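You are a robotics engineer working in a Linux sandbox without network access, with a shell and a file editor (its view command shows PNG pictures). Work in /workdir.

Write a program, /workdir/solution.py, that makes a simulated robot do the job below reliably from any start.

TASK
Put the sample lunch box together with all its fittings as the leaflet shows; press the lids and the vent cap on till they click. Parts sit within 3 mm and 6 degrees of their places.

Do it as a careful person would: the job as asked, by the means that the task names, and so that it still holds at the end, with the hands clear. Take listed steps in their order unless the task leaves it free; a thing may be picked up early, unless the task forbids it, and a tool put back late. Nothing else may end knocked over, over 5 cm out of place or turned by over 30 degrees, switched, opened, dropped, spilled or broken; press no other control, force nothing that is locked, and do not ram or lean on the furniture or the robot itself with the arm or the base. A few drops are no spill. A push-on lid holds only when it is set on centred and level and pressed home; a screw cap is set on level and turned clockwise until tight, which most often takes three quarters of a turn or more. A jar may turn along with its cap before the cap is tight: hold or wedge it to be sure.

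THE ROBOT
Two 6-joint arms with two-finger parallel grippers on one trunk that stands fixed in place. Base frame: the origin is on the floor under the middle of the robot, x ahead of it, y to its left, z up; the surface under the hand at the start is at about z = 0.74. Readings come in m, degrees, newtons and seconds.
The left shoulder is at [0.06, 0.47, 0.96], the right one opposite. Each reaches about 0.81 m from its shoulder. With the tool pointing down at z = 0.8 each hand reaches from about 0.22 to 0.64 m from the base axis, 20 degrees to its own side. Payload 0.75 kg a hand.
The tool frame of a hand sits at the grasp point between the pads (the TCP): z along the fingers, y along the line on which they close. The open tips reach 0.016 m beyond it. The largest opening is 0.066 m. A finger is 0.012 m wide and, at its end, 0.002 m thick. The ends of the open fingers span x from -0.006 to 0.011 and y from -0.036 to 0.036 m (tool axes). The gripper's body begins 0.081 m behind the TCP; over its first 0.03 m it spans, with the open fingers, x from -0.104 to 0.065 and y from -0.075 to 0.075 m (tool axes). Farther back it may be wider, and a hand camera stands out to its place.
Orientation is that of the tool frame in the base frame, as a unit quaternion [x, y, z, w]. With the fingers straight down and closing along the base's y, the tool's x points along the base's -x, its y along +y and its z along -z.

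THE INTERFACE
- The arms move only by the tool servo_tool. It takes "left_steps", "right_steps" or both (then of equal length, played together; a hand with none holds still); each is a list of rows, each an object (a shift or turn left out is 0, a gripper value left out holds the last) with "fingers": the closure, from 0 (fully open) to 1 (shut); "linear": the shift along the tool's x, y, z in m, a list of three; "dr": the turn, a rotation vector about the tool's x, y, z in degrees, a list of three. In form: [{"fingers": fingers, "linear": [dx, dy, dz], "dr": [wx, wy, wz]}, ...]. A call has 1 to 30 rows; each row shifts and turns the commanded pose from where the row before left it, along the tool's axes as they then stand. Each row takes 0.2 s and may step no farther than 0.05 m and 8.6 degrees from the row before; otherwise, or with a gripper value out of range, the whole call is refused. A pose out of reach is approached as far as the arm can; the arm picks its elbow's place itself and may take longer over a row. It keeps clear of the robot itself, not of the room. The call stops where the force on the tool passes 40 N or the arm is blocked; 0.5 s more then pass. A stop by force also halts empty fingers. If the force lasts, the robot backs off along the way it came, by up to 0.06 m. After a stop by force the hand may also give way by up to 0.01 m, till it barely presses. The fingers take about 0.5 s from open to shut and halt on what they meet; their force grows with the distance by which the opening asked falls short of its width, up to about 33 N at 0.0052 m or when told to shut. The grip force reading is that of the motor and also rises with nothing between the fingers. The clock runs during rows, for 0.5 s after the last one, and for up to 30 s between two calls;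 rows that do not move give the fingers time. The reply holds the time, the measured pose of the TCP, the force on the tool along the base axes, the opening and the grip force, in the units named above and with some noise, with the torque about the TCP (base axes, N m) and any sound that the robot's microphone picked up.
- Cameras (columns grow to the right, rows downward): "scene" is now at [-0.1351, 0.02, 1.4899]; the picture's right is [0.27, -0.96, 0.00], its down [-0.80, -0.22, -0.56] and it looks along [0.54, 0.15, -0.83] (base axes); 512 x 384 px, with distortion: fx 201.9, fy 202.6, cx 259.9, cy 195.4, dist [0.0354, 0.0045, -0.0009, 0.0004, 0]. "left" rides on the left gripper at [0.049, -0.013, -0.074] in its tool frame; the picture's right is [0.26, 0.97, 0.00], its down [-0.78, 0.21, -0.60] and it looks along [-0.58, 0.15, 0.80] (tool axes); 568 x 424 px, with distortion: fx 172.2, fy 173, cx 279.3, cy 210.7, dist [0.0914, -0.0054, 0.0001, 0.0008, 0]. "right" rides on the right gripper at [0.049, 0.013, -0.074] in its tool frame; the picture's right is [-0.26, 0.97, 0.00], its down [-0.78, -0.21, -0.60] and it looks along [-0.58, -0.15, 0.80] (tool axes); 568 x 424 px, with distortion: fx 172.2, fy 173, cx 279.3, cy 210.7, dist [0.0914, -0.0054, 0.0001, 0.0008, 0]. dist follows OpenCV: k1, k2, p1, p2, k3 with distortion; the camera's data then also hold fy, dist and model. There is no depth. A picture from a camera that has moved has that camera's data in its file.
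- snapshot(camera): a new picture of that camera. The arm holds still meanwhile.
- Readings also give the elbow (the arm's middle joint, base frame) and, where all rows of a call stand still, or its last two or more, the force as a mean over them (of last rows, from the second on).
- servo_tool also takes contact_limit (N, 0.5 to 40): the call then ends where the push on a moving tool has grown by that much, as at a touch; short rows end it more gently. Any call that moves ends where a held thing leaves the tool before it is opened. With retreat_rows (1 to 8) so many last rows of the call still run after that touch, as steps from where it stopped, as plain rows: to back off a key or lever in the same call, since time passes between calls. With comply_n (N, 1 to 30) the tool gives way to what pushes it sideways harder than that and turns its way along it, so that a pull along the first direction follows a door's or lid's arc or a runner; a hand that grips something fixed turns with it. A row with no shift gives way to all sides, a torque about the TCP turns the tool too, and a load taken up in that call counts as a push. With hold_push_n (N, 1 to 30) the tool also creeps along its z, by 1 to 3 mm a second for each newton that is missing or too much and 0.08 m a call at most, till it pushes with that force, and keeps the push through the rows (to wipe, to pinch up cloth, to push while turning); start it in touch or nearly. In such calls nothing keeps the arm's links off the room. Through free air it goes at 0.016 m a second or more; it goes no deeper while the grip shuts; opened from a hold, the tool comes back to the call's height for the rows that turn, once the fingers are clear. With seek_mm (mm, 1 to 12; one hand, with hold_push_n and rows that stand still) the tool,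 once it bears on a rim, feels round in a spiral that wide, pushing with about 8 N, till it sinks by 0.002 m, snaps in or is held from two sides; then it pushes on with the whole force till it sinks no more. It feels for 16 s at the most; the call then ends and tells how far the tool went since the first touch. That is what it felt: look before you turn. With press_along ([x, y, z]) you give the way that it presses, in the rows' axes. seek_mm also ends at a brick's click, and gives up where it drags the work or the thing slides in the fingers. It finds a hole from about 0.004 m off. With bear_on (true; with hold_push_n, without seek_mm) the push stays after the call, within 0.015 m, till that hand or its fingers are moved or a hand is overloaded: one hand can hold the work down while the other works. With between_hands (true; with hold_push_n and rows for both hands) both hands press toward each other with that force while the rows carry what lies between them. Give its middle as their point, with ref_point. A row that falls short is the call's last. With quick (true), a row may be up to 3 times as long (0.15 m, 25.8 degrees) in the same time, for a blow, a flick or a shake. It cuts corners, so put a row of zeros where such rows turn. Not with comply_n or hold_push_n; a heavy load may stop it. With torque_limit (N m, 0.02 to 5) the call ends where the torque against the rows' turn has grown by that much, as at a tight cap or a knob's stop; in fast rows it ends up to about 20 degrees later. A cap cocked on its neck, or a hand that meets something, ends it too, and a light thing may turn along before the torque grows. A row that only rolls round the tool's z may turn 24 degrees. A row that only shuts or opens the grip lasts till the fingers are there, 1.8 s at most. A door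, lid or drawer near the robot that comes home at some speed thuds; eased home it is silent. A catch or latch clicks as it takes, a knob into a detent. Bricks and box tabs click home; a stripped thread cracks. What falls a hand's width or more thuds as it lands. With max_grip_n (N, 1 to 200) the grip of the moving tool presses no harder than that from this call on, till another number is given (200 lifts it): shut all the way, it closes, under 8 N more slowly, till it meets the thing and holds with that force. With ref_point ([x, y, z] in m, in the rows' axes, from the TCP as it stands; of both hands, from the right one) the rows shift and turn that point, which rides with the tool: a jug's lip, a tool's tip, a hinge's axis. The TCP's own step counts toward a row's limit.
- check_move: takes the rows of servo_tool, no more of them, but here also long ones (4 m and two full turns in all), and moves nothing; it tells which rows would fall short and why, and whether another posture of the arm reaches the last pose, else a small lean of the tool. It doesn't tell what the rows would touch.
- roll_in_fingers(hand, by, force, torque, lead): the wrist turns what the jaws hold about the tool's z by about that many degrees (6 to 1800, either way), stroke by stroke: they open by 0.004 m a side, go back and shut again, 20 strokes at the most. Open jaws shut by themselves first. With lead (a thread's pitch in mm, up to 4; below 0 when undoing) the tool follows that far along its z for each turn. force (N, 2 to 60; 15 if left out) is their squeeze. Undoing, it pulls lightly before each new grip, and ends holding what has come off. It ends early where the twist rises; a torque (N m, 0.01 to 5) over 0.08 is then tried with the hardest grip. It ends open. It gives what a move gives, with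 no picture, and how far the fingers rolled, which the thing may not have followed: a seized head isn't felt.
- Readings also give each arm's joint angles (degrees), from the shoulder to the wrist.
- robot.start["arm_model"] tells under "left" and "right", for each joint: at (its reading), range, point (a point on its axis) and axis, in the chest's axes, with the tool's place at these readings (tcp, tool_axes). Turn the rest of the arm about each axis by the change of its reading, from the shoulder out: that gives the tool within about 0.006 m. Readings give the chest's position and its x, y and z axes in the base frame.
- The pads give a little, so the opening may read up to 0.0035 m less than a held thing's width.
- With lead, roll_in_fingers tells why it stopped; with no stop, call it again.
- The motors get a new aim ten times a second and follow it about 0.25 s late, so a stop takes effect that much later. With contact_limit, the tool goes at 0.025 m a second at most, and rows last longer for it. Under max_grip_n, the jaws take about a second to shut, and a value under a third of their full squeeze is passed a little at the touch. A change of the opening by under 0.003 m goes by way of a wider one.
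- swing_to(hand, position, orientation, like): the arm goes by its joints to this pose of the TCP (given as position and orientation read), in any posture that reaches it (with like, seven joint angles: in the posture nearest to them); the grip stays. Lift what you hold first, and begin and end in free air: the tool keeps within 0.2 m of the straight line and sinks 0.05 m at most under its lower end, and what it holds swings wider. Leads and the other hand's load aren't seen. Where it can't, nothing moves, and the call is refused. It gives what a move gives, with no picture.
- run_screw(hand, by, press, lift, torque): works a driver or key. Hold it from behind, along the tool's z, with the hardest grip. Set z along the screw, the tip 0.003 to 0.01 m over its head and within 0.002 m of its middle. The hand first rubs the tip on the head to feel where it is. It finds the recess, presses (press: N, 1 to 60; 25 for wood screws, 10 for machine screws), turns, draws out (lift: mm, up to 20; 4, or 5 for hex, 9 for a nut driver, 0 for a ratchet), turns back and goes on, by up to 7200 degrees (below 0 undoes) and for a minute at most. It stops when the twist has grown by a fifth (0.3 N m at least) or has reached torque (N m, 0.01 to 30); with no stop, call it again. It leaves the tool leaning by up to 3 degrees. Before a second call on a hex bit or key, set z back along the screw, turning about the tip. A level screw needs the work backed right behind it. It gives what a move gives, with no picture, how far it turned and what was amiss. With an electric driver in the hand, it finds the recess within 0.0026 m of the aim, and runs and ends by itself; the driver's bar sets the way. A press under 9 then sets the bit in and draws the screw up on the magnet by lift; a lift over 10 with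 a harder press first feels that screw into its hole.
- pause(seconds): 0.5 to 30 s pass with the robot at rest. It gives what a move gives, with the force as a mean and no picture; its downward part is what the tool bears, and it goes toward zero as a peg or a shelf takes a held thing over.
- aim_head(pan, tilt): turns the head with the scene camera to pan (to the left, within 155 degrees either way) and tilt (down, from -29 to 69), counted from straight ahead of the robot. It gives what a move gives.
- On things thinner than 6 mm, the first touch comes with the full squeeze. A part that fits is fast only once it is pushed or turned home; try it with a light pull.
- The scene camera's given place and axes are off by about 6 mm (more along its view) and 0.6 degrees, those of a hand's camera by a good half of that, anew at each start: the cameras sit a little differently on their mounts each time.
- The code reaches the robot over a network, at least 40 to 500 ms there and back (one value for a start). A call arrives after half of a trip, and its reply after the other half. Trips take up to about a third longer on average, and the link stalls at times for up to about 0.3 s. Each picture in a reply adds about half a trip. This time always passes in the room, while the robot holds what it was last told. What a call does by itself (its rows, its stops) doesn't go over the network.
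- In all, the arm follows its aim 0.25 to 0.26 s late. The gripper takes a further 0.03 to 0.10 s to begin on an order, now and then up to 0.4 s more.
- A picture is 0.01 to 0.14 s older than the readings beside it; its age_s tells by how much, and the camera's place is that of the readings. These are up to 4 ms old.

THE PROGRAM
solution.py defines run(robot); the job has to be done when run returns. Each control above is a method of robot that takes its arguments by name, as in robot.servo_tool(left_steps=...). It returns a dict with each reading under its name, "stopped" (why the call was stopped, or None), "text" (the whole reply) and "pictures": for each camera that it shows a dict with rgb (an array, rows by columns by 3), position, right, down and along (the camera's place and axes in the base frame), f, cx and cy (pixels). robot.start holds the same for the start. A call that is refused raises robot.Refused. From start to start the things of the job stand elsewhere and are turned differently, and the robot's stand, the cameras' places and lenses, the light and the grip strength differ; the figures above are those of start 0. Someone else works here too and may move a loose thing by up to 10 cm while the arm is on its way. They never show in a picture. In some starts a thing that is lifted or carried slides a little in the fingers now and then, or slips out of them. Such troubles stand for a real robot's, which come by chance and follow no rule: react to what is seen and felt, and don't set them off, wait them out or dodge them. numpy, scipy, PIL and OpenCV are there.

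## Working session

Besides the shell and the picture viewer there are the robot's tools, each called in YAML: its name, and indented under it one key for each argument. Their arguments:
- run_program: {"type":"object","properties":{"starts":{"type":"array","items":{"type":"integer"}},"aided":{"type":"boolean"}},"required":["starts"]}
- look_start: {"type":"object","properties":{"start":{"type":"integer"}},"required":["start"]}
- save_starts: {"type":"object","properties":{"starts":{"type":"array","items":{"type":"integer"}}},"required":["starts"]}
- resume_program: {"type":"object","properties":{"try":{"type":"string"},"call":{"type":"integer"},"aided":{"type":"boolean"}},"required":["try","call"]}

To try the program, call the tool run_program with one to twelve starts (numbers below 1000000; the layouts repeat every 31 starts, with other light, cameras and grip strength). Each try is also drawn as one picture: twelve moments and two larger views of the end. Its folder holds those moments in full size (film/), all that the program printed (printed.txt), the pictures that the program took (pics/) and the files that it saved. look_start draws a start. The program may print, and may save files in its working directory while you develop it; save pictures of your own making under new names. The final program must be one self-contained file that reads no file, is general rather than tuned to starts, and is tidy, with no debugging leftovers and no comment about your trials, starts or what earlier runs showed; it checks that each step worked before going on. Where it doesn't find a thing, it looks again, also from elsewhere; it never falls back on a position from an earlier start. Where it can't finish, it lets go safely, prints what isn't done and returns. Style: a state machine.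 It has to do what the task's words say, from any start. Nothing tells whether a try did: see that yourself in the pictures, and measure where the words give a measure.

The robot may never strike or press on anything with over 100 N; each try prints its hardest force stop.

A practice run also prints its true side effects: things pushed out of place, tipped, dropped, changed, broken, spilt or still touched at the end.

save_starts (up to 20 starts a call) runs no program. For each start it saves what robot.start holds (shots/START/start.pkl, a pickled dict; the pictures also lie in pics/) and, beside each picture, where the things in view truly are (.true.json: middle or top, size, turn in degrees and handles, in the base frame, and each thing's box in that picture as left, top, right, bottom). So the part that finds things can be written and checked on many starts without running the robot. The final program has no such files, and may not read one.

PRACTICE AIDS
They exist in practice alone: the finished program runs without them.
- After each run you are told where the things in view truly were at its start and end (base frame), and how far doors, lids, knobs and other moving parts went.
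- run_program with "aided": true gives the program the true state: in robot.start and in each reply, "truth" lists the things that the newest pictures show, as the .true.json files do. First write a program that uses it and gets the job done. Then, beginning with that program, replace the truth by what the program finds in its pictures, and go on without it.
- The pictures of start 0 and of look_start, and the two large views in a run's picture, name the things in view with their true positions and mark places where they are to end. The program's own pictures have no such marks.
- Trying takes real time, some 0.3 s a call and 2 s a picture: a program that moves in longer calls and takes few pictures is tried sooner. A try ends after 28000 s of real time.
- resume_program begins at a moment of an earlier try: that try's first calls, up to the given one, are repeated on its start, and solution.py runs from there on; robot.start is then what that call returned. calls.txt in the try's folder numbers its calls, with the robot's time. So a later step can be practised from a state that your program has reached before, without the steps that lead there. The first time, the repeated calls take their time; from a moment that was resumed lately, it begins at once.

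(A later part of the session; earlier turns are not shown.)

```bash
cd /workdir && cat src/c_parts.py
```

```text
# ---------------------------------------------------------------- the hand

WIDEST, TIP = 66.0, np.array([2.9, 0, 11.5])
# Sections of a finger in the tool frame: z, both ends in x, and both faces counted from the pad.
FINGER = [(16, -1.7, 7.6, 0.0, 2.35), (-21.2, -15.1, 15.4, 3.8, 18.1), (-36, -20.4, 22, 5.25, 24.5),
          (-57.5, -28.2, 22, 7.4, 27), (-81, -28, 18, 7.4, 27)]
# The spans in x, y and z of the gripper's rail, its camera, the housing opposite and the wrist.
BODY = [((-24, 23), (-80, 80), (-100, -73)), ((23, 68), (-27, 27), (-95, -70)),
        ((-112, -30), (-25, 25), (-138, -93)), ((-45, 45), (-45, 45), (-170, -130))]


def finger_sections(side, opening):
    return np.array([[(x, side * (opening / 2 + out), z) for x, out in
                      ((back, inner), (front, inner), (front, outer), (back, outer))]
                     for z, back, front, inner, outer in FINGER])


def fingers_shape(opening):
    solids, edges = [], []
    for side in (-1, 1):
        sections = finger_sections(side, opening)
        solids += [Solid(np.concatenate(sections[:2])), Solid(np.concatenate(sections[1:]))]
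        edges += [edge(sections[0, 0], sections[3, 0], -side * Y, -X, 2.5)[1:-1],
                  edge(sections[0, 2], sections[1, 2], side * Y, X, 1.5)[1:-5],
                  edge(sections[0, 0], sections[0, 1], -side * Y, Z, 1.5)[1:-1]]
    return Shape("black", solids, edges)


def hand_points(opening):
    """Points on the surface of the fingers and of the gripper's body."""
    points = []
    for side in (-1, 1):
        sections = finger_sections(side, opening)
        rims = np.concatenate([np.linspace(a, b, count, endpoint=False)
                               for a, b, count in zip(sections, sections[1:], (9, 3, 3, 2))])
        points.append(np.linspace(rims, np.roll(rims, -1, 1), 3, endpoint=False).reshape(-1, 3))
    for spans in BODY:
        grid = np.array(list(itertools.product(*(np.linspace(a, b, (b - a) // 12 + 2) for a, b in spans))))
        points.append(grid[np.isclose(grid[..., None], spans).sum((1, 2)) >= 2])
    return np.concatenate(points)


Grasp = namedtuple("Grasp", "pose width cost")


def pinches(point, across, inward, width, sweep=50, leans=(0,), cost=0):
    """Grasps that close along `across`, with the tips as deep as `point`, tilted in many ways."""
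    grasps = []
    for side, tilt, lean in itertools.product((1, -1), range(-sweep, sweep + 1, 5), leans):
        upright = pose_of(np.c_[np.cross(side * across, inward), side * across, inward], point)
        corner = 4.5 * np.cos(np.radians(tilt)) + 4.7 * abs(np.sin(np.radians(tilt)))
        pose = upright @ shift(z=-corner) @ spin(X, lean) @ spin(Y, tilt) @ shift(*-TIP)
        grasps.append(Grasp(pose, width, cost + (tilt / 15) ** 2 + 2 * abs(lean)))
    return grasps


def squared(tool):
    """A tool pose in a thing's frame, once the pads have set the thing's walls straight between them."""
    across = tool[:3, 1]
    return righting(carry(tool, TIP), across, across * (Z if abs(across[2]) > 0.5 else X + Y)) @ tool


# ---------------------------------------------------------------- the kit

SAME = np.eye(4)
TWOFOLD = [SAME, spin(Z, 180)]
FLIPS = TWOFOLD + [shift(z=34.9) @ spin(axis, 180) for axis in (X, Y)]
ROUND = [spin(Z, angle) for angle in range(0, 360, 10)]
SIDEWAYS = spin(X, 90), spin(X, -90)


def upright(pose):
    return abs(pose[2, 2]) > 0.998


def resting_doubt(pose, sideways, yaw):
    """How far a thing may be from where it is thought to rest: shifts, then turns."""
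    height, tilt = (0.6, 0.35) if upright(pose) else (2.5, 3)
    return sideways, sideways, height, tilt, tilt, yaw


class Thing:
    """A thing on the table, on another thing or in a hand.

    `turns` leave it looking the same. It stands upright or has tipped over in one of the ways `tips`.
    It belongs at `seat` on `base`, which it begins to touch `lead` above that place; on its way there
    it passes the box's rim displaced by `entry`. It can be pulled along by the points `touches`.
    """

    def __init__(self, name, shape, turns=(SAME,), tips=(), grasps=(), touches=(), base=None, seat=None,
                 lead=0.0, entry=SAME, snaps=False, bulk=None, plate=False):
        self.name, self.shape, self.bulk, self.turns = name, shape, bulk or shape, np.array(turns)
        self.lies = [SAME] + [self.grounded(tip) for tip in tips]
        self.grasps, self.touches, self.plate, self.round = grasps, touches, plate, turns is ROUND
        self.base, self.seat, self.lead, self.entry, self.snaps = base, seat, lead, entry, snaps
        self.carrier = self.local = None
        self.fitted = False

    def flipped(self, pose, axis, angle=180):
        """A pose turned about one of the thing's own axes through its middle."""
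        return pose @ shift(*self.shape.middle) @ spin(axis, angle) @ shift(*-self.shape.middle)

    def lookalikes(self, pose):
        """The poses that a rough one may stand for: a slim thing can have any face up, a broad one doesn't roll."""
        if self.round or self.plate:
            return [pose]
        if np.ptp(self.shape.corners[:, 1]) > 30:
            return [self.flipped(pose, X, -heading(pose[2, 2:0:-1]))]
        return [self.flipped(self.flipped(pose, Z, end), X, roll) for end in (0, 180) for roll in range(0, 360, 90)]

    def settled(self, pose):
        """The attitude in which the thing is laid down from a pose: upright, or a plate on its nearest face."""
        attitudes = [lie @ turned for lie in self.lies for turned in self.turns] if self.plate else [SAME]
        return max(attitudes, key=lambda attitude: attitude[2, :3] @ pose[2, :3])

    def grounded(self, attitude):
        middle = carry(attitude, self.shape.middle)
        lowest = carry(attitude, self.shape.corners)[:, 2].min(initial=attitude[2, 3])
        return shift(-middle[0], -middle[1], -lowest) @ attitude

    def levelled(self, pose, floor):
        """A nearly upright pose made quite upright, and set onto the floor if it is near it."""
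        if not upright(pose):
            return pose
        middle = carry(pose, self.shape.middle)
        level = righting(middle, pose[:3, 2], Z * pose[2, 2]) @ pose
        standing = shift(*middle[:2], floor) @ self.grounded(level)
        return standing if apart(standing, level)[0] < 7 else level

    @property
    def placed(self):
        return self.local is not None and (not isinstance(self.carrier, Thing) or self.carrier.placed)

    @property
    def pose(self):
        return self.local if self.carrier is None else self.carrier.pose @ self.local

    @pose.setter
    def pose(self, pose):
        self.local = pose if self.carrier is None else inverse(self.carrier.pose) @ pose

    def ride(self, carrier, pose):
        self.carrier = carrier
        self.pose = pose

    @property
    def middle(self):
        return carry(self.pose, self.shape.middle)

    @property
    def toppled(self):
        return not self.plate and self.pose[2, 2] < 0.7

    @property
    def goal(self):
        return self.base.pose @ self.seat


def box_shape():
    half_x, half_y, top, wall = 94.65, 62.65, 61.8, 2.4
    solids = [block((-half_x, half_x), (-half_y, half_y), (1.4, 3)), block((86, 92.5), (-6, 6), (3, 38))]
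    edges = []
    for side in (-1, 1):
        solids += [block((-half_x, half_x), (side * half_y, side * (half_y - wall)), (1.4, top)),
                   block((side * half_x, side * (half_x - wall)), (-half_y, half_y), (1.4, top))]
        solids += [block((end * 87, end * 92.5), (side * 28.7, side * 31.7), (3, 51)) for end in (-1, 1)]
        for out, half, along in ((side * Y, half_y, X * (half_x - 7)), (side * X, half_x, Y * (half_y - 7))):
            for middle, first, second in ((out * half + Z * top, Z, out), (out * (half - wall) + Z * top, Z, -out),
                                          (out * half + Z * 1.4, -Z, out)):
                edges.append(edge(middle - along, middle + along, first, second, 2.0))
        seat = np.array([51, side * 29, 9])
        edges += [ring(seat, 18.5, 36, side=-1), ring(seat, 21.4, 36)]
    return Shape("green", solids, edges)


def divider_holder():
    return Thing("divider holder", Shape("wood", [block((-70, 70), (-42.5, 42.5), (0, 17))]), TWOFOLD)


def numeral_rack():
    foot = block((-100, 100), (-57.5, 57.5), (0, 17))
    rows = [block((x - 9, x + 9), (-51, 51), (17, 80)) for x in (-80, 0, 80)]
    return Thing("numeral rack", Shape("wood", [foot]), TWOFOLD, bulk=Shape("wood", [foot] + rows))


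def grooved_divider(box):
    shape = Shape("white", [block((-59.4, 59.4), (-2, 2), (0, 35))]
                  + [block((side * 2.6, side * 4.8), (2, 7), (12, 34)) for side in (-1, 1)], grazing=0)
    grasps = []
    for x in (-40, -28, -17, 17, 28, 40):
        grasps += pinches((x, 0, 24), Y, -Z, 4, cost=abs(x) / 8)
        grasps += pinches((x, -1.7, 17.5), Z, -Y, 35) + pinches((x, 4.5, 17.5), Z, Y, 35)
    return Thing("grooved divider", shape, tips=SIDEWAYS, grasps=grasps,
                 touches=[(x, y, 17.5) for x in (-45, 45) for y in (-2, 2)], base=box, seat=shift(8, 0, 4) @ spin(Z, 90),
                 lead=35, entry=spin(Z, 17), plate=True)


def short_divider(box):
    grasps = [grasp for x in (-30, -15, 0, 15, 30) for grasp in pinches((x, 0, 24), Y, -Z, 4, cost=abs(x) / 8)]
    grasps += [grasp for x in (-30, 30) for grasp in pinches((x, -1.7, 17.5), Z, -Y, 35)]
    shape = Shape("yellow", [block((-48.6, 48.6), (-2, 2), (0, 34.8))], grazing=0)
    return Thing("short divider", shape, FLIPS, tips=SIDEWAYS[:1], grasps=grasps,
                 touches=[(x, y, 17.5) for x in (-35, 35) for y in (-2, 2)],
                 base=box, seat=shift(-42.6, 0, 4), lead=35, entry=shift(4), plate=True)


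def pot(box, colour, y):
    shape = Shape(colour, [drum((17.9, 1.5), (17.9, 28))], marks=[ring(28 * Z, 16.3, 48, side=-1)], grazing=0, glossy=True)
    grasps = pinches((0, 0, 18), Y, -Z, 36) + pinches((0, 0, 12), Y, Z, 36, 125)
    return Thing(colour + " pot", shape, ROUND, SIDEWAYS[:1], grasps, base=box, seat=shift(51, y, 4), lead=5)


def pot_lid(base):
    shape = Shape(base.shape.colour, [drum((20.4, 0.3), (20.4, 10.6), (19.3, 11.6))])
    grasps = pinches((0, 0, 3), Y, -Z, 41) + pinches((0, 0, 8.5), Y, Z, 41, 125)
    return Thing(base.name + " lid", shape, ROUND, grasps=grasps, touches=[(0, 0, 11.6)], base=base,
                 seat=shift(z=20), lead=8, snaps=True)


def cutlery_rest(box):
    def solids(top):
        return [block((-90.6, 90.6), (-28, 28), (1, 3)), *(block(xs, (-28, 28), (3, top)) for xs in ((-90.6, -73), (73, 90.6))),
                *(block((-73, 73), ys, (3, top)) for ys in ((-28, -25.9), (-1.2, 1.2), (25.9, 28)))]

    grasps = [grasp for x in range(-75, 76, 25) for grasp in pinches((x, 0, 1.5), Y, -Z, 56, cost=abs(x) / 8)]
    return Thing("cutlery rest", Shape("white", solids(9)), TWOFOLD, grasps=grasps, base=box, seat=shift(z=39),
                 lead=23, bulk=Shape("white", solids(11)))


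def cutlery(name, colour, head, rest, y):
    handle = Solid([(x, side * half, z) for x in (-68.5, 10.4) for side in (-1, 1)
                    for half, z in ((4.9, 0.3), (5.95, 1.3), (5.95, 12), (4.85, 13))])
    grasps = []
    for x in (-50, -35, -20, -5):
        cost = abs(x + 17) / 6
        grasps += pinches((x, 0, 4.6), Y, -Z, 12, leans=(-10, 0, 10), cost=cost)
        grasps += pinches((x, 0, 7.4), Y, -Z, 12, cost=cost + 20) + pinches((x, 0, 9), Y, Z, 12, cost=cost)
        grasps += pinches((x, -2, 6.6), Z, -Y, 13, cost=cost) + pinches((x, 2, 6.6), Z, Y, 13, cost=cost)
    return Thing(name, Shape(colour, [handle] + head), tips=SIDEWAYS, grasps=grasps, base=rest,
                 seat=shift(-0.6, y, 4), lead=5)


def box_lid(box):
    shape = Shape("green", [block((-98.6, 98.6), (-66.7, 66.7), (0.6, 8.8)), drum((20.5, 8.8), (20.5, 26)),
                            drum((4, 26), (4, 35.1), sides=12)])
    grasps = [grasp for angle in range(0, 180, 15) for grasp in pinches((0, 0, 13), turn(Z * angle) @ Y, -Z, 41, 60)]
    return Thing("box lid", shape, TWOFOLD, grasps=grasps, touches=[(-85, 0, 8.8), (85, 0, 8.8)],
                 base=box, seat=shift(z=55), lead=7, snaps=True)


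def vent_cap(lid):
    shape = Shape("red", [drum((9.85, 0.3), (9.85, 15), (8.75, 16))])
    grasps = pinches((0, 0, 5), Y, -Z, 20) + pinches((0, 0, 9), Y, Z, 20, 125)
    return Thing("vent cap", shape, ROUND, SIDEWAYS[:1], grasps, base=lid, seat=shift(z=26), lead=9, snaps=True)


def fittings(box):
    """The parts that go into and onto the box, in the leaflet's order."""
    pots = [pot(box, "orange", -29), pot(box, "purple", 29)]
    rest, lid = cutlery_rest(box), box_lid(box)
    spoon = cutlery("spoon", "blue", [loft((10.4, 5.1, 1, 11.3), (38, 4, 1, 5.5)), drum(
        (5.7, 1), (11.35, 6), (11.35, 7), sides=20, middle=51.2, stretch=1.65)], rest, -13.6)
    fork = cutlery("fork", "pink", [loft((10.4, 5.2, 1, 11.9), (33.2, 4.2, 1, 5.2)), loft(
        (33.2, 4.2, 1, 5.2), (42.6, 10.2, 1, 5.2), (70.1, 10.2, 1, 5.2))], rest, 13.6)
    return [grooved_divider(box), short_divider(box), *pots, *map(pot_lid, pots), rest, spoon, fork, lid, vent_cap(lid)]
```

```bash
cd /workdir && cat src/f_arm.py src/j_bench.py src/i_planning.py
```

```text
# ---------------------------------------------------------------- the arms

class Trouble(Exception):
    """A step has not worked."""


class Lost(Trouble):
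    """A thing is not where it was thought to be."""

    def __init__(self, thing):
        super().__init__(f"the {thing.name} is not where it was")
        self.thing = thing


class Halted(Trouble):
    """The robot has ended a move early."""


class Arm:
    """Moves one arm by true poses, making up for its joints' offsets and friction."""

    STIFFNESS = np.radians([90, 265, 227, 100, 100, 50])
    LEAST_STEPS = np.array([0.04, 0.06, 0.05, 0.12, 0.08, 0.25])

    def __init__(self, robot, side):
        self.robot, self.side = robot, side
        self.linkage = Linkage(robot.start["arm_model"][side], robot.start["chest position"])
        self.outward = np.sign(self.linkage.shoulder[1])
        self.offsets, self.flange = np.zeros(6), SAME
        self.learned = np.zeros((2, 6))
        self.command = self.load = self.hold = None
        self.tint = np.full(3, 150.0)
        self.anchored, self.clicks = False, 0
        self.read(robot.start)
        self.given_mount = inverse(self.pose) @ camera_pose(robot.start["pictures"][side])
        self.mount = self.given_mount

    def read(self, reply):
        side = self.side
        rough = self.linkage.signed(np.array(reply[side + "_joint angles"]))
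        tool = self.linkage.tool(rough)
        rotation = Rotation.from_quat(reply[side + "_orientation"]).as_matrix()
        miss = np.r_[1000 * np.array(reply[side + "_position"]) - tool[:3, 3], turn_vector(rotation @ tool[:3, :3].T)]
        jacobian = self.linkage.jacobian(rough)
        self.angles = rough + np.linalg.solve(jacobian.T @ jacobian + 4 * np.eye(6), jacobian.T @ miss)
        self.opening = 1000 * reply[side + "_grip_width"]
        self.clicks += any(word in reply["text"] for word in ("snap", "click"))

    @property
    def pose(self):
        return self.pose_at(self.angles)

    def pose_at(self, angles):
        return self.linkage.tool(angles + self.offsets) @ self.flange

    def angles_for(self, poses):
        return self.linkage.angles(poses @ inverse(self.flange)) - self.offsets

    def look(self):
        picture = self.robot.snapshot(camera=self.side)["pictures"][self.side]
        self.angles = self.angles_in(picture)
        return self.view_of(picture, self.opening)

    def angles_in(self, picture):
        return self.linkage.angles(camera_pose(picture) @ inverse(self.given_mount))

    def view_of(self, picture, opening):
        tool = self.pose_at(self.angles_in(picture))
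        return View(picture, tool @ self.mount, self.tint, [(fingers_shape(opening), tool)])

    def resting_command(self, angles):
        return self.linkage.tool(angles - self.linkage.lags(angles).mean(0))

    def swing(self, angles):
        """A move by the joints, after which the command is known exactly."""
        command = self.resting_command(angles)
        self.read(self.robot.swing_to(hand=self.side, position=(command[:3, 3] / 1000).tolist(),
                                      orientation=Rotation.from_matrix(command[:3, :3]).as_quat().tolist()))
        self.command, self.anchored = command, True

    def send(self, commands, opening=None):
        """Plays commanded poses as rows, in the whole steps of 0.1 mm and 0.01 degrees that the robot takes."""
        rows = []
        for goal in commands:
            for left in range(int(max(np.array(apart(self.command, goal)) / (48, 8.4))) + 1, 0, -1):
                twist = to_twist(inverse(self.command) @ goal) / left
                twist = np.r_[twist[:3].round(1), twist[3:].round(2)]
                rows.append({"linear": (twist[:3] / 1000).tolist(), "dr": twist[3:].tolist()})
                self.command = self.command @ from_twist(twist)
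        if opening is not None:
            rows[0]["fingers"] = float(np.clip(1 - opening / WIDEST, 0, 1))
        for first in range(0, len(rows), 30):
            reply = self.robot.servo_tool(**{self.side + "_steps": rows[first:first + 30]})
            self.read(reply)
            if reply["stopped"] or "short by" in reply["text"]:
                self.command, self.anchored = self.resting_command(self.angles), False
                raise Halted(f"the {self.side} arm was halted")

    def note_hold(self):
        """Takes the way the load now sits in the fingers as the way it is held."""
        self.hold = self.hold._replace(pose=inverse(self.load.local))

    def forearm(self, angles):
        """Points around the link from the elbow to the wrist."""
        elbow, wrist = self.linkage.frames(angles)[2][2:4]
        return (np.linspace(elbow, wrist, 14)[:, None] + 35 * np.r_[np.eye(3), -np.eye(3)]).reshape(-1, 3)

    def grip(self, opening):
        self.send([self.command], opening)

    def relax(self):
        """Puts the command in the middle of the joints' friction, where they don't creep."""
        self.send([self.resting_command(self.angles)])

    def bend(self, angles, force):
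        """How far the command must lie beyond the joints for the hand to bear down with a force."""
        return -force * np.degrees(self.linkage.jacobian(angles)[2]) / 1000 / self.STIFFNESS

    def follow(self, path, opening=None, force=0.0):
        """Goes through joint angles, one row each, and learns from where the joints come to rest."""
        commands, before = [], self.angles
        for angles in np.clip(path, Linkage.LOW - 3, Linkage.HIGH + 3):
            lags = self.linkage.lags(angles) + self.learned
            rising = np.clip(0.5 + (angles - before) * len(path) / self.LEAST_STEPS, 0, 1)
            commands.append(angles - lags[0] * (1 - rising) - lags[1] * rising + self.bend(angles, force))
            before = angles
        self.send(map(self.linkage.tool, commands + commands[-1:]), opening)
        miss = np.clip(self.angles - before, -0.25, 0.25)
        self.learned = np.clip(self.learned + 0.2 * miss * np.array([rising == 0, rising == 1]), -0.6, 0.6)

    def line(self, *goals, pace=20.0, touching=False, **options):
        """Goes straight from pose to pose, by `pace` mm a row; a move that may touch teaches nothing."""
        path, learned = [], self.learned
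        for start, goal in zip((self.pose, *goals), goals):
            distance, angle = apart(start, goal)
            path += [between(start, goal, share) for share in eased(int(max(distance, 5 * angle) / pace) + 2)]
        path = self.angles_for(np.array(path))
        if abs(np.diff([self.angles, *path], axis=0)).max() > 25 or abs(path - self.angles).max() > 80:
            raise Trouble(f"the {self.side} arm can't go straight there")
        self.follow(self.steadied(path), **options)
        if touching:
            self.learned = learned

    def steadied(self, path):
        """Lets the wrist, which has little friction, stand in for large joints that would barely move."""
        jacobian, kept, standins = self.linkage.jacobian(path[-1]), [0, 1, 2, 5], [1, 3, 4, 5]
        for joint in (0, 2, 1):
            if joint == 1:
                kept, standins = [0, 1, 5], [3, 4, 5]
            swap = -np.eye(6)[joint]
            swap[standins] = np.linalg.solve(jacobian[np.ix_(kept, standins)], jacobian[kept, joint])
            changes = np.outer(path[:, joint] - self.angles[joint], swap)
            if norm(changes @ jacobian.T, axis=1).max() < 1:
                path = path + changes
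        return path

    def short_of(self, goal, way=Z):
        """How far the fingertips lie from a pose, along a direction."""
        return (carry(self.pose, TIP) - carry(goal, TIP)) @ way

    def push(self, force):
        """Bears down on what the hand touches, for a moment."""
        start, bend = self.angles - self.linkage.lags(self.angles).mean(0), self.bend(self.angles, force)
        self.send(self.linkage.tool(start + share * bend) for share in (0.3, 0.55, 0.75, 0.9, 1, 1, 1))
        self.relax()


def views_of(shots):
    return [arm.view_of(picture, WIDEST) for arm, picture in shots]


def eased(count):
    shares = np.linspace(0, 1, count + 1)[1:]
    return (shares + np.sin(shares * np.pi / 2) ** 2) / 2


# ---------------------------------------------------------------- the bench

TRUNK = Shape("black", [block((100, 178), (-520, 580), (0, 115))])
LEAFLETS = Shape("white", [block((start, 300), (-520, 580), (0, top)) for start, top in ((0, 60), (45, 120), (90, 255))])
SLOT_FLOOR = 5
CELL = 2.0
GRID = np.stack(np.meshgrid(np.arange(130, 830, CELL), np.arange(-480, 600, CELL), TABLE, indexing="ij"), -1)[:, :, 0]


def cells_of(points):
    cells = np.clip((points - GRID[0, 0])[..., :2] // CELL, 0, np.array(GRID.shape[:2]) - 1).astype(int)
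    return cells[..., 0], cells[..., 1]


class Bench:
    """What is known of the things on the table."""

    def __init__(self):
        self.box, self.holder, self.rack = Thing("box", box_shape()), divider_holder(), numeral_rack()
        self.parts = fittings(self.box)
        self.things = [self.box, self.holder, self.rack, *self.parts]
        self.grooved, self.lid = self.parts[0], self.parts[-2]
        self.landmark = self.box
        self.area, self.back, self.bare = GRID[..., 0] > 180, 720.0, None

    def known(self, *but):
        return [thing for thing in self.things if thing.placed and thing not in but]

    def resting(self, *but):
        return [thing for thing in self.known(*but) if not isinstance(thing.carrier, Arm)]

    def room(self, *but):
        standing = [(thing.bulk, thing.pose) for thing in self.resting(*but)]
        return Room(standing + [(TRUNK, on_table(0, 0)), (LEAFLETS, on_table(self.back, 0))])

    def floor(self, thing, lie):
        """For each cell, how high the broad surface is on which a thing would lie; plates stand in slots."""
        heights = Room([(other.shape, other.pose) for other in self.resting(thing)]).heights(GRID)[..., 0]
        heights = cv2.morphologyEx(heights.copy(), cv2.MORPH_OPEN, np.ones((23, 23), np.uint8))
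        return np.minimum(heights, SLOT_FLOOR) if thing.plate and upright(lie) else heights

    def matcher(self, view, thing):
        return Matcher(view, thing.shape, [(other.shape, other.pose) for other in self.known(thing)])

    def fit(self, view, thing, doubt):
        guess = thing.pose
        if thing.carrier is None:
            guess = thing.levelled(guess, TABLE + self.floor(thing, guess)[cells_of(thing.middle)])
        pivot = thing.carrier.pose @ shift(*TIP) if isinstance(thing.carrier, Arm) else shift(*thing.middle)
        frame = adjoint(inverse(guess) @ pivot)
        return self.matcher(view, thing).fit(guess, frame @ spread(*doubt) @ frame.T)

    def refit(self, view, thing, doubt):
        """Corrects a thing's pose by a picture; False if the picture doesn't show it there."""
        fit = self.fit(view, thing, doubt)
        if fit.support < 0.42 or fit.count < 12:
            return False
        thing.pose = fit.pose
        return True

    def require(self, view, thing, doubt):
        if not self.refit(view, thing, doubt):
            raise Lost(thing)

    def close(self):
        """From now on the box is seen by its lid."""
        lid = self.landmark = self.lid
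        lid.ride(None, lid.pose)
        lid.lies = [lid.seat]
        self.box.ride(lid, lid.pose @ inverse(lid.seat))


# ---------------------------------------------------------------- planning

RISE = 70.0
CRAMP = np.array([np.inf, 25, 14, 0, 5, 0, 0, 0])
Hold = namedtuple("Hold", "pose width opening")
Route = namedtuple("Route", "cost way arm hold spot")
Way = Enum("Way", "DIRECT HAND_OVER RELAY DRAG")
NO_ROUTE = Route(np.inf, None, None, None, None)


def cheapest(routes):
    return min(routes, key=lambda route: route.cost, default=NO_ROUTE)


def strain(arm, tools, *others, slack=0.0):
    """How awkward tool poses are for an arm that must also get straight to the other poses."""
    first, cost = arm.angles_for(tools), 0
    for angles in (first, *map(arm.angles_for, others)):
        margin = arm.linkage.margin(angles)
        fine = (margin > -slack) & (abs(angles - first).max(-1) < 70)
        cost = cost + np.where(fine, np.maximum(20 - margin, 0) ** 2 / 60 + 3 * np.maximum(4 - margin, 0), np.inf)
    return cost


class Reach:
    """What each grasp costs an arm that holds a thing at a pose, in the best of the thing's turns."""

    def __init__(self, arm, room, thing, pose, grasps=None, slack=0.0):
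        self.grasps = grasps = grasps or thing.grasps
        tools = pose @ thing.turns[:, None] @ np.array([grasp.pose for grasp in grasps])
        costs = strain(arm, tools, shift(z=RISE) @ tools, slack=slack / 2) + np.where(tools[..., 2, 2] < -0.45, 0, np.inf)
        widths, clearances = np.array([grasp.width for grasp in grasps]), np.zeros(costs.shape, int)
        for width in set(widths):
            chosen = np.isfinite(costs) & (widths == width)
            clearances[chosen] = room.clearance(shift(z=slack) @ tools[chosen], hand_points(width + 3 - slack))
        costs += CRAMP[clearances] + [grasp.cost / 2 for grasp in grasps]
        best = costs.argmin(0), np.arange(len(widths))
        self.costs, self.turns, self.clearances = costs[best], thing.turns[best[0]], clearances[best]

    def hold(self, index):
        grasp = self.grasps[index]
        return Hold(self.turns[index] @ grasp.pose, grasp.width, min(grasp.width + 3 + self.clearances[index], WIDEST))


class Planner:
    """Finds the cheapest way to get a part from where it lies into its seat."""

    def __init__(self, arms, bench, thing):
        self.arms, self.bench, self.thing, self.room = arms, bench, thing, bench.room(thing)
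        held = [grasp._replace(pose=squared(grasp.pose)) for grasp in thing.grasps]
        self.puts = {arm: Reach(arm, self.room, thing, thing.goal, held).costs for arm in arms}
        self.passing = self.passing_costs()

    def passing_costs(self):
        """What it costs to hand the part over from each grasp to each other; upright parts need no hand-over."""
        thing = self.thing
        fingers = np.array([carry(grasp.pose, [TIP, -30 * Z]) for grasp in thing.grasps])
        if not (thing.plate or thing.toppled):
            return np.full((len(fingers),) * 2, np.inf)
        if thing.round:
            ways = fingers[:, 0] - fingers[:, 1]
            return np.where(np.outer(ways[:, 2], ways[:, 2]) < 0, 100, np.inf)
        spacing = fingers[..., 0].min(1)[:, None] - fingers[..., 0].max(1)
        spacing = np.maximum(spacing, spacing.T)
        return np.where(spacing > (50 if thing.plate else 35), 60 + np.maximum(72 - spacing, 0), np.inf)

    def reach(self, arm, pose):
        return Reach(arm, self.room, self.thing, pose)

    def best(self):
        route = self.onward(self.thing.pose)
        if route.cost > (130 if self.thing.plate else 65):
            route = cheapest([route, *self.relays()])
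        if route.cost > (200 if self.thing.plate else 80):
            route = cheapest([route, *self.drags()])
        return route

    def onward(self, pose):
        """The best route from a pose on which the part isn't laid down again."""
        routes = []
        for arm, other in (self.arms, self.arms[::-1]):
            pick = self.reach(arm, pose)
            for way, costs in ((Way.DIRECT, pick.costs + self.puts[arm]),
                               (Way.HAND_OVER, pick.costs + (self.passing + self.puts[other]).min(1))):
                routes.append(Route(costs.min(), way, arm, pick.hold(costs.argmin()), None))
        return cheapest(routes)

    def elbow_room(self, poses):
        """How far the part would be, at each pose, from anything but bare table."""
        free = self.bench.bare & (self.room.heights(GRID)[..., 0] == 0)
        distances = CELL * cv2.distanceTransform(free.astype(np.uint8), cv2.DIST_L2, 3)
        points = np.array([carry(pose, self.thing.shape.edges[::4, 0]) for pose in poses])
        return distances[cells_of(points)].min(1)

    def spots(self, lie, count=24):
        """Places on the table between the arms where the part can lie in some way."""
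        places = np.array(list(itertools.product(range(250, 560, 15), range(-210, 300, 15),
                                                 range(0, 360, 360 if self.thing.round and upright(lie) else 30))))
        poses = np.array([on_table(*place) @ lie for place in places])
        room = self.elbow_room(poses)
        costs = np.where(room > 9, norm(places[:, :2] - (320, 0), axis=1) - 4 * np.minimum(room, 28), np.inf)
        for _ in range(count):
            if np.isfinite(costs.min()):
                yield poses[costs.argmin()]
                costs[norm(places - places[costs.argmin()], axis=1) < 40] = np.inf

    def relays(self):
        """Routes by way of a spot on the table."""
        thing = self.thing
        picks = {arm: self.reach(arm, thing.pose) for arm in self.arms}
        picks = {arm: pick for arm, pick in picks.items() if np.isfinite(pick.costs.min())}
        lies = thing.lies if thing.toppled else [thing.grounded(thing.settled(thing.pose))]
        for spot in itertools.chain(*map(self.spots, lies)) if picks else ():
            onward = self.onward(spot).cost
            for arm, pick in picks.items():
                costs = pick.costs + self.reach(arm, spot).costs + 30 + onward
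                yield Route(costs.min(), Way.RELAY, arm, pick.hold(costs.argmin()), spot)

    def ways_out(self, arm):
        """Routes on which the arm that holds the part gets rid of it, if need be askew and just above the table."""
        thing, grasp = self.thing, Grasp(inverse(self.thing.local), arm.hold.width, 0)
        hanging = DOWN @ thing.local
        for penalty, attitude in ((0, thing.settled(hanging)), (700, thing.pose), (900, hanging)):
            lie = thing.grounded(attitude)
            drop = max(-carry(lie @ grasp.pose, hand_points(grasp.width))[:, 2].min(), 0)
            for spot in self.spots(shift(z=drop) @ lie):
                cost = Reach(arm, self.room, thing, spot, [grasp]).costs[0] + 40 * drop
                yield Route(cost + (penalty or min(self.onward(spot).cost, 500)), Way.RELAY, arm, None, spot)

    def trailing(self, point, step):
        """Where the part ends when it is pulled by one of its points."""
        lever = (point - self.thing.middle) * (1, 1, 0)
        skew = wrap(heading(lever) - heading(step))
        tow = norm(lever) + self.thing.shape.radius ** 2 / (3 * norm(lever) + 1e-6)
        left = 2 * np.degrees(np.arctan(np.tan(np.radians(skew / 2)) * np.exp(-norm(step) / tow)))
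        return shift(*point + step) @ spin(Z, left - skew) @ shift(*-point) @ self.thing.pose

    def pulls(self):
        """Pulls that bring the part within reach: their cost, the point, its step and the part's last pose."""
        thing, firm = self.thing, self.bench.room(*self.bench.parts)
        inner = 0.9 * thing.shape.edges[::4, 0] + 0.1 * thing.shape.middle
        points = carry(thing.pose, np.reshape(thing.touches, (-1, 3)))
        for point, bearing, length in itertools.product(points, range(0, 360, 15), (45, 75, 110)):
            step, lever = length * turn(Z * bearing) @ X, point - thing.middle
            swept = np.array([shift(z=2) @ self.trailing(point, share * step) for share in np.linspace(0.2, 1, 5)])
            spot, middles = self.trailing(point, step), swept[:, 0] @ np.r_[thing.shape.middle, 1]
            if (point[2] < points[:, 2].mean() - 1 or lever @ unit(step) < -5 or firm.clearance(swept, inner).min() == 0
                    or middles.min() < min(thing.middle[0], 310)):
                continue
            onward = min(self.onward(spot).cost, 130 + min(self.reach(arm, spot).costs.min() for arm in self.arms))
            bumps = (self.room.clearance(swept, inner) == 0).sum() + 2 * (self.elbow_room([spot])[0] == 0)
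            if np.isfinite(onward):
                yield onward + 12 * bumps + length / 20 + apart(spot, thing.pose)[1] / 2, point, step, spot

    def drags(self):
        """Routes on which the shut fingertips first pull the part along the table."""
        fist = hand_points(0)
        for (cost, point, step, spot), arm in itertools.product(self.pulls(), self.arms):
            tools = shift(*point) @ BEARINGS @ shift(*-TIP - 4.5 * Z)
            ends = spot @ inverse(self.thing.pose) @ tools
            costs = strain(arm, tools, shift(z=45) @ tools, ends, shift(z=45) @ ends) + 40 * (1 + tools[:, 2, 2])
            for poses in (tools, ends, shift(*step / 2) @ tools):
                fine = np.isfinite(costs)
                costs[fine] += 2 * CRAMP[self.room.clearance(shift(z=2) @ poses[fine], fist)]
            hold = Hold(inverse(self.thing.pose) @ tools[costs.argmin()], 0, 0)
            yield Route(45 + cost + costs.min() / 2, Way.DRAG, arm, hold, spot)


ATTITUDES = np.array([pose_of(rotation, 0) for rotation in Rotation.random(2500, 0).as_matrix()])
BACK_OFF = shift(z=-55)


def meeting(giver, taker, room, stations, costs):
    """A pose in the air for the giver's load, and the best of the taker's poses that are given in its frame."""
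    held, hand = inverse(giver.load.local), hand_points(30)
    giving = cKDTree(carry(held, hand_points(giver.opening + 16)))
    gaps = np.array([giving.query(np.r_[carry(pose, hand), carry(pose @ BACK_OFF, hand)])[0].min() for pose in stations])
    costs = costs + np.where(gaps > 14, np.maximum(45 - gaps, 0), np.inf)
    chosen = np.argsort(costs)[:min(140, np.isfinite(costs).sum())]
    places = np.concatenate([shift(*spot) @ ATTITUDES for spot in itertools.product((320, 380), (-50, 50), (900, 960))])

    def effort(arm, tools):
        outside = -tools[..., 1, 2] * arm.outward
        twisted = np.maximum(abs(arm.angles_for(tools)[..., 3]) - 45, 0)
        return strain(arm, tools, tools @ BACK_OFF) + twisted / 4 + np.where(outside > -0.1, 30 * np.maximum(0.4 - outside, 0), np.inf)

    giver_costs = effort(giver, places @ held)
    some = np.argsort(giver_costs)[:2500]
    places = places[some]
    totals = giver_costs[some, None] + effort(taker, places[:, None] @ stations[chosen]) + costs[chosen]
    for flat in np.argsort(totals, axis=None)[:min(500, np.isfinite(totals).sum())]:
        place, index = places[flat // len(chosen)], chosen[flat % len(chosen)]
        tools = [shift(z=-20) @ place @ pose @ back for pose in (held, stations[index]) for back in (SAME, BACK_OFF)]
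        if room.clearance(tools, hand).min() == Room.MARGINS[-1]:
            return place, index
    raise Trouble(f"the hands can't meet at the {giver.load.name}")
```

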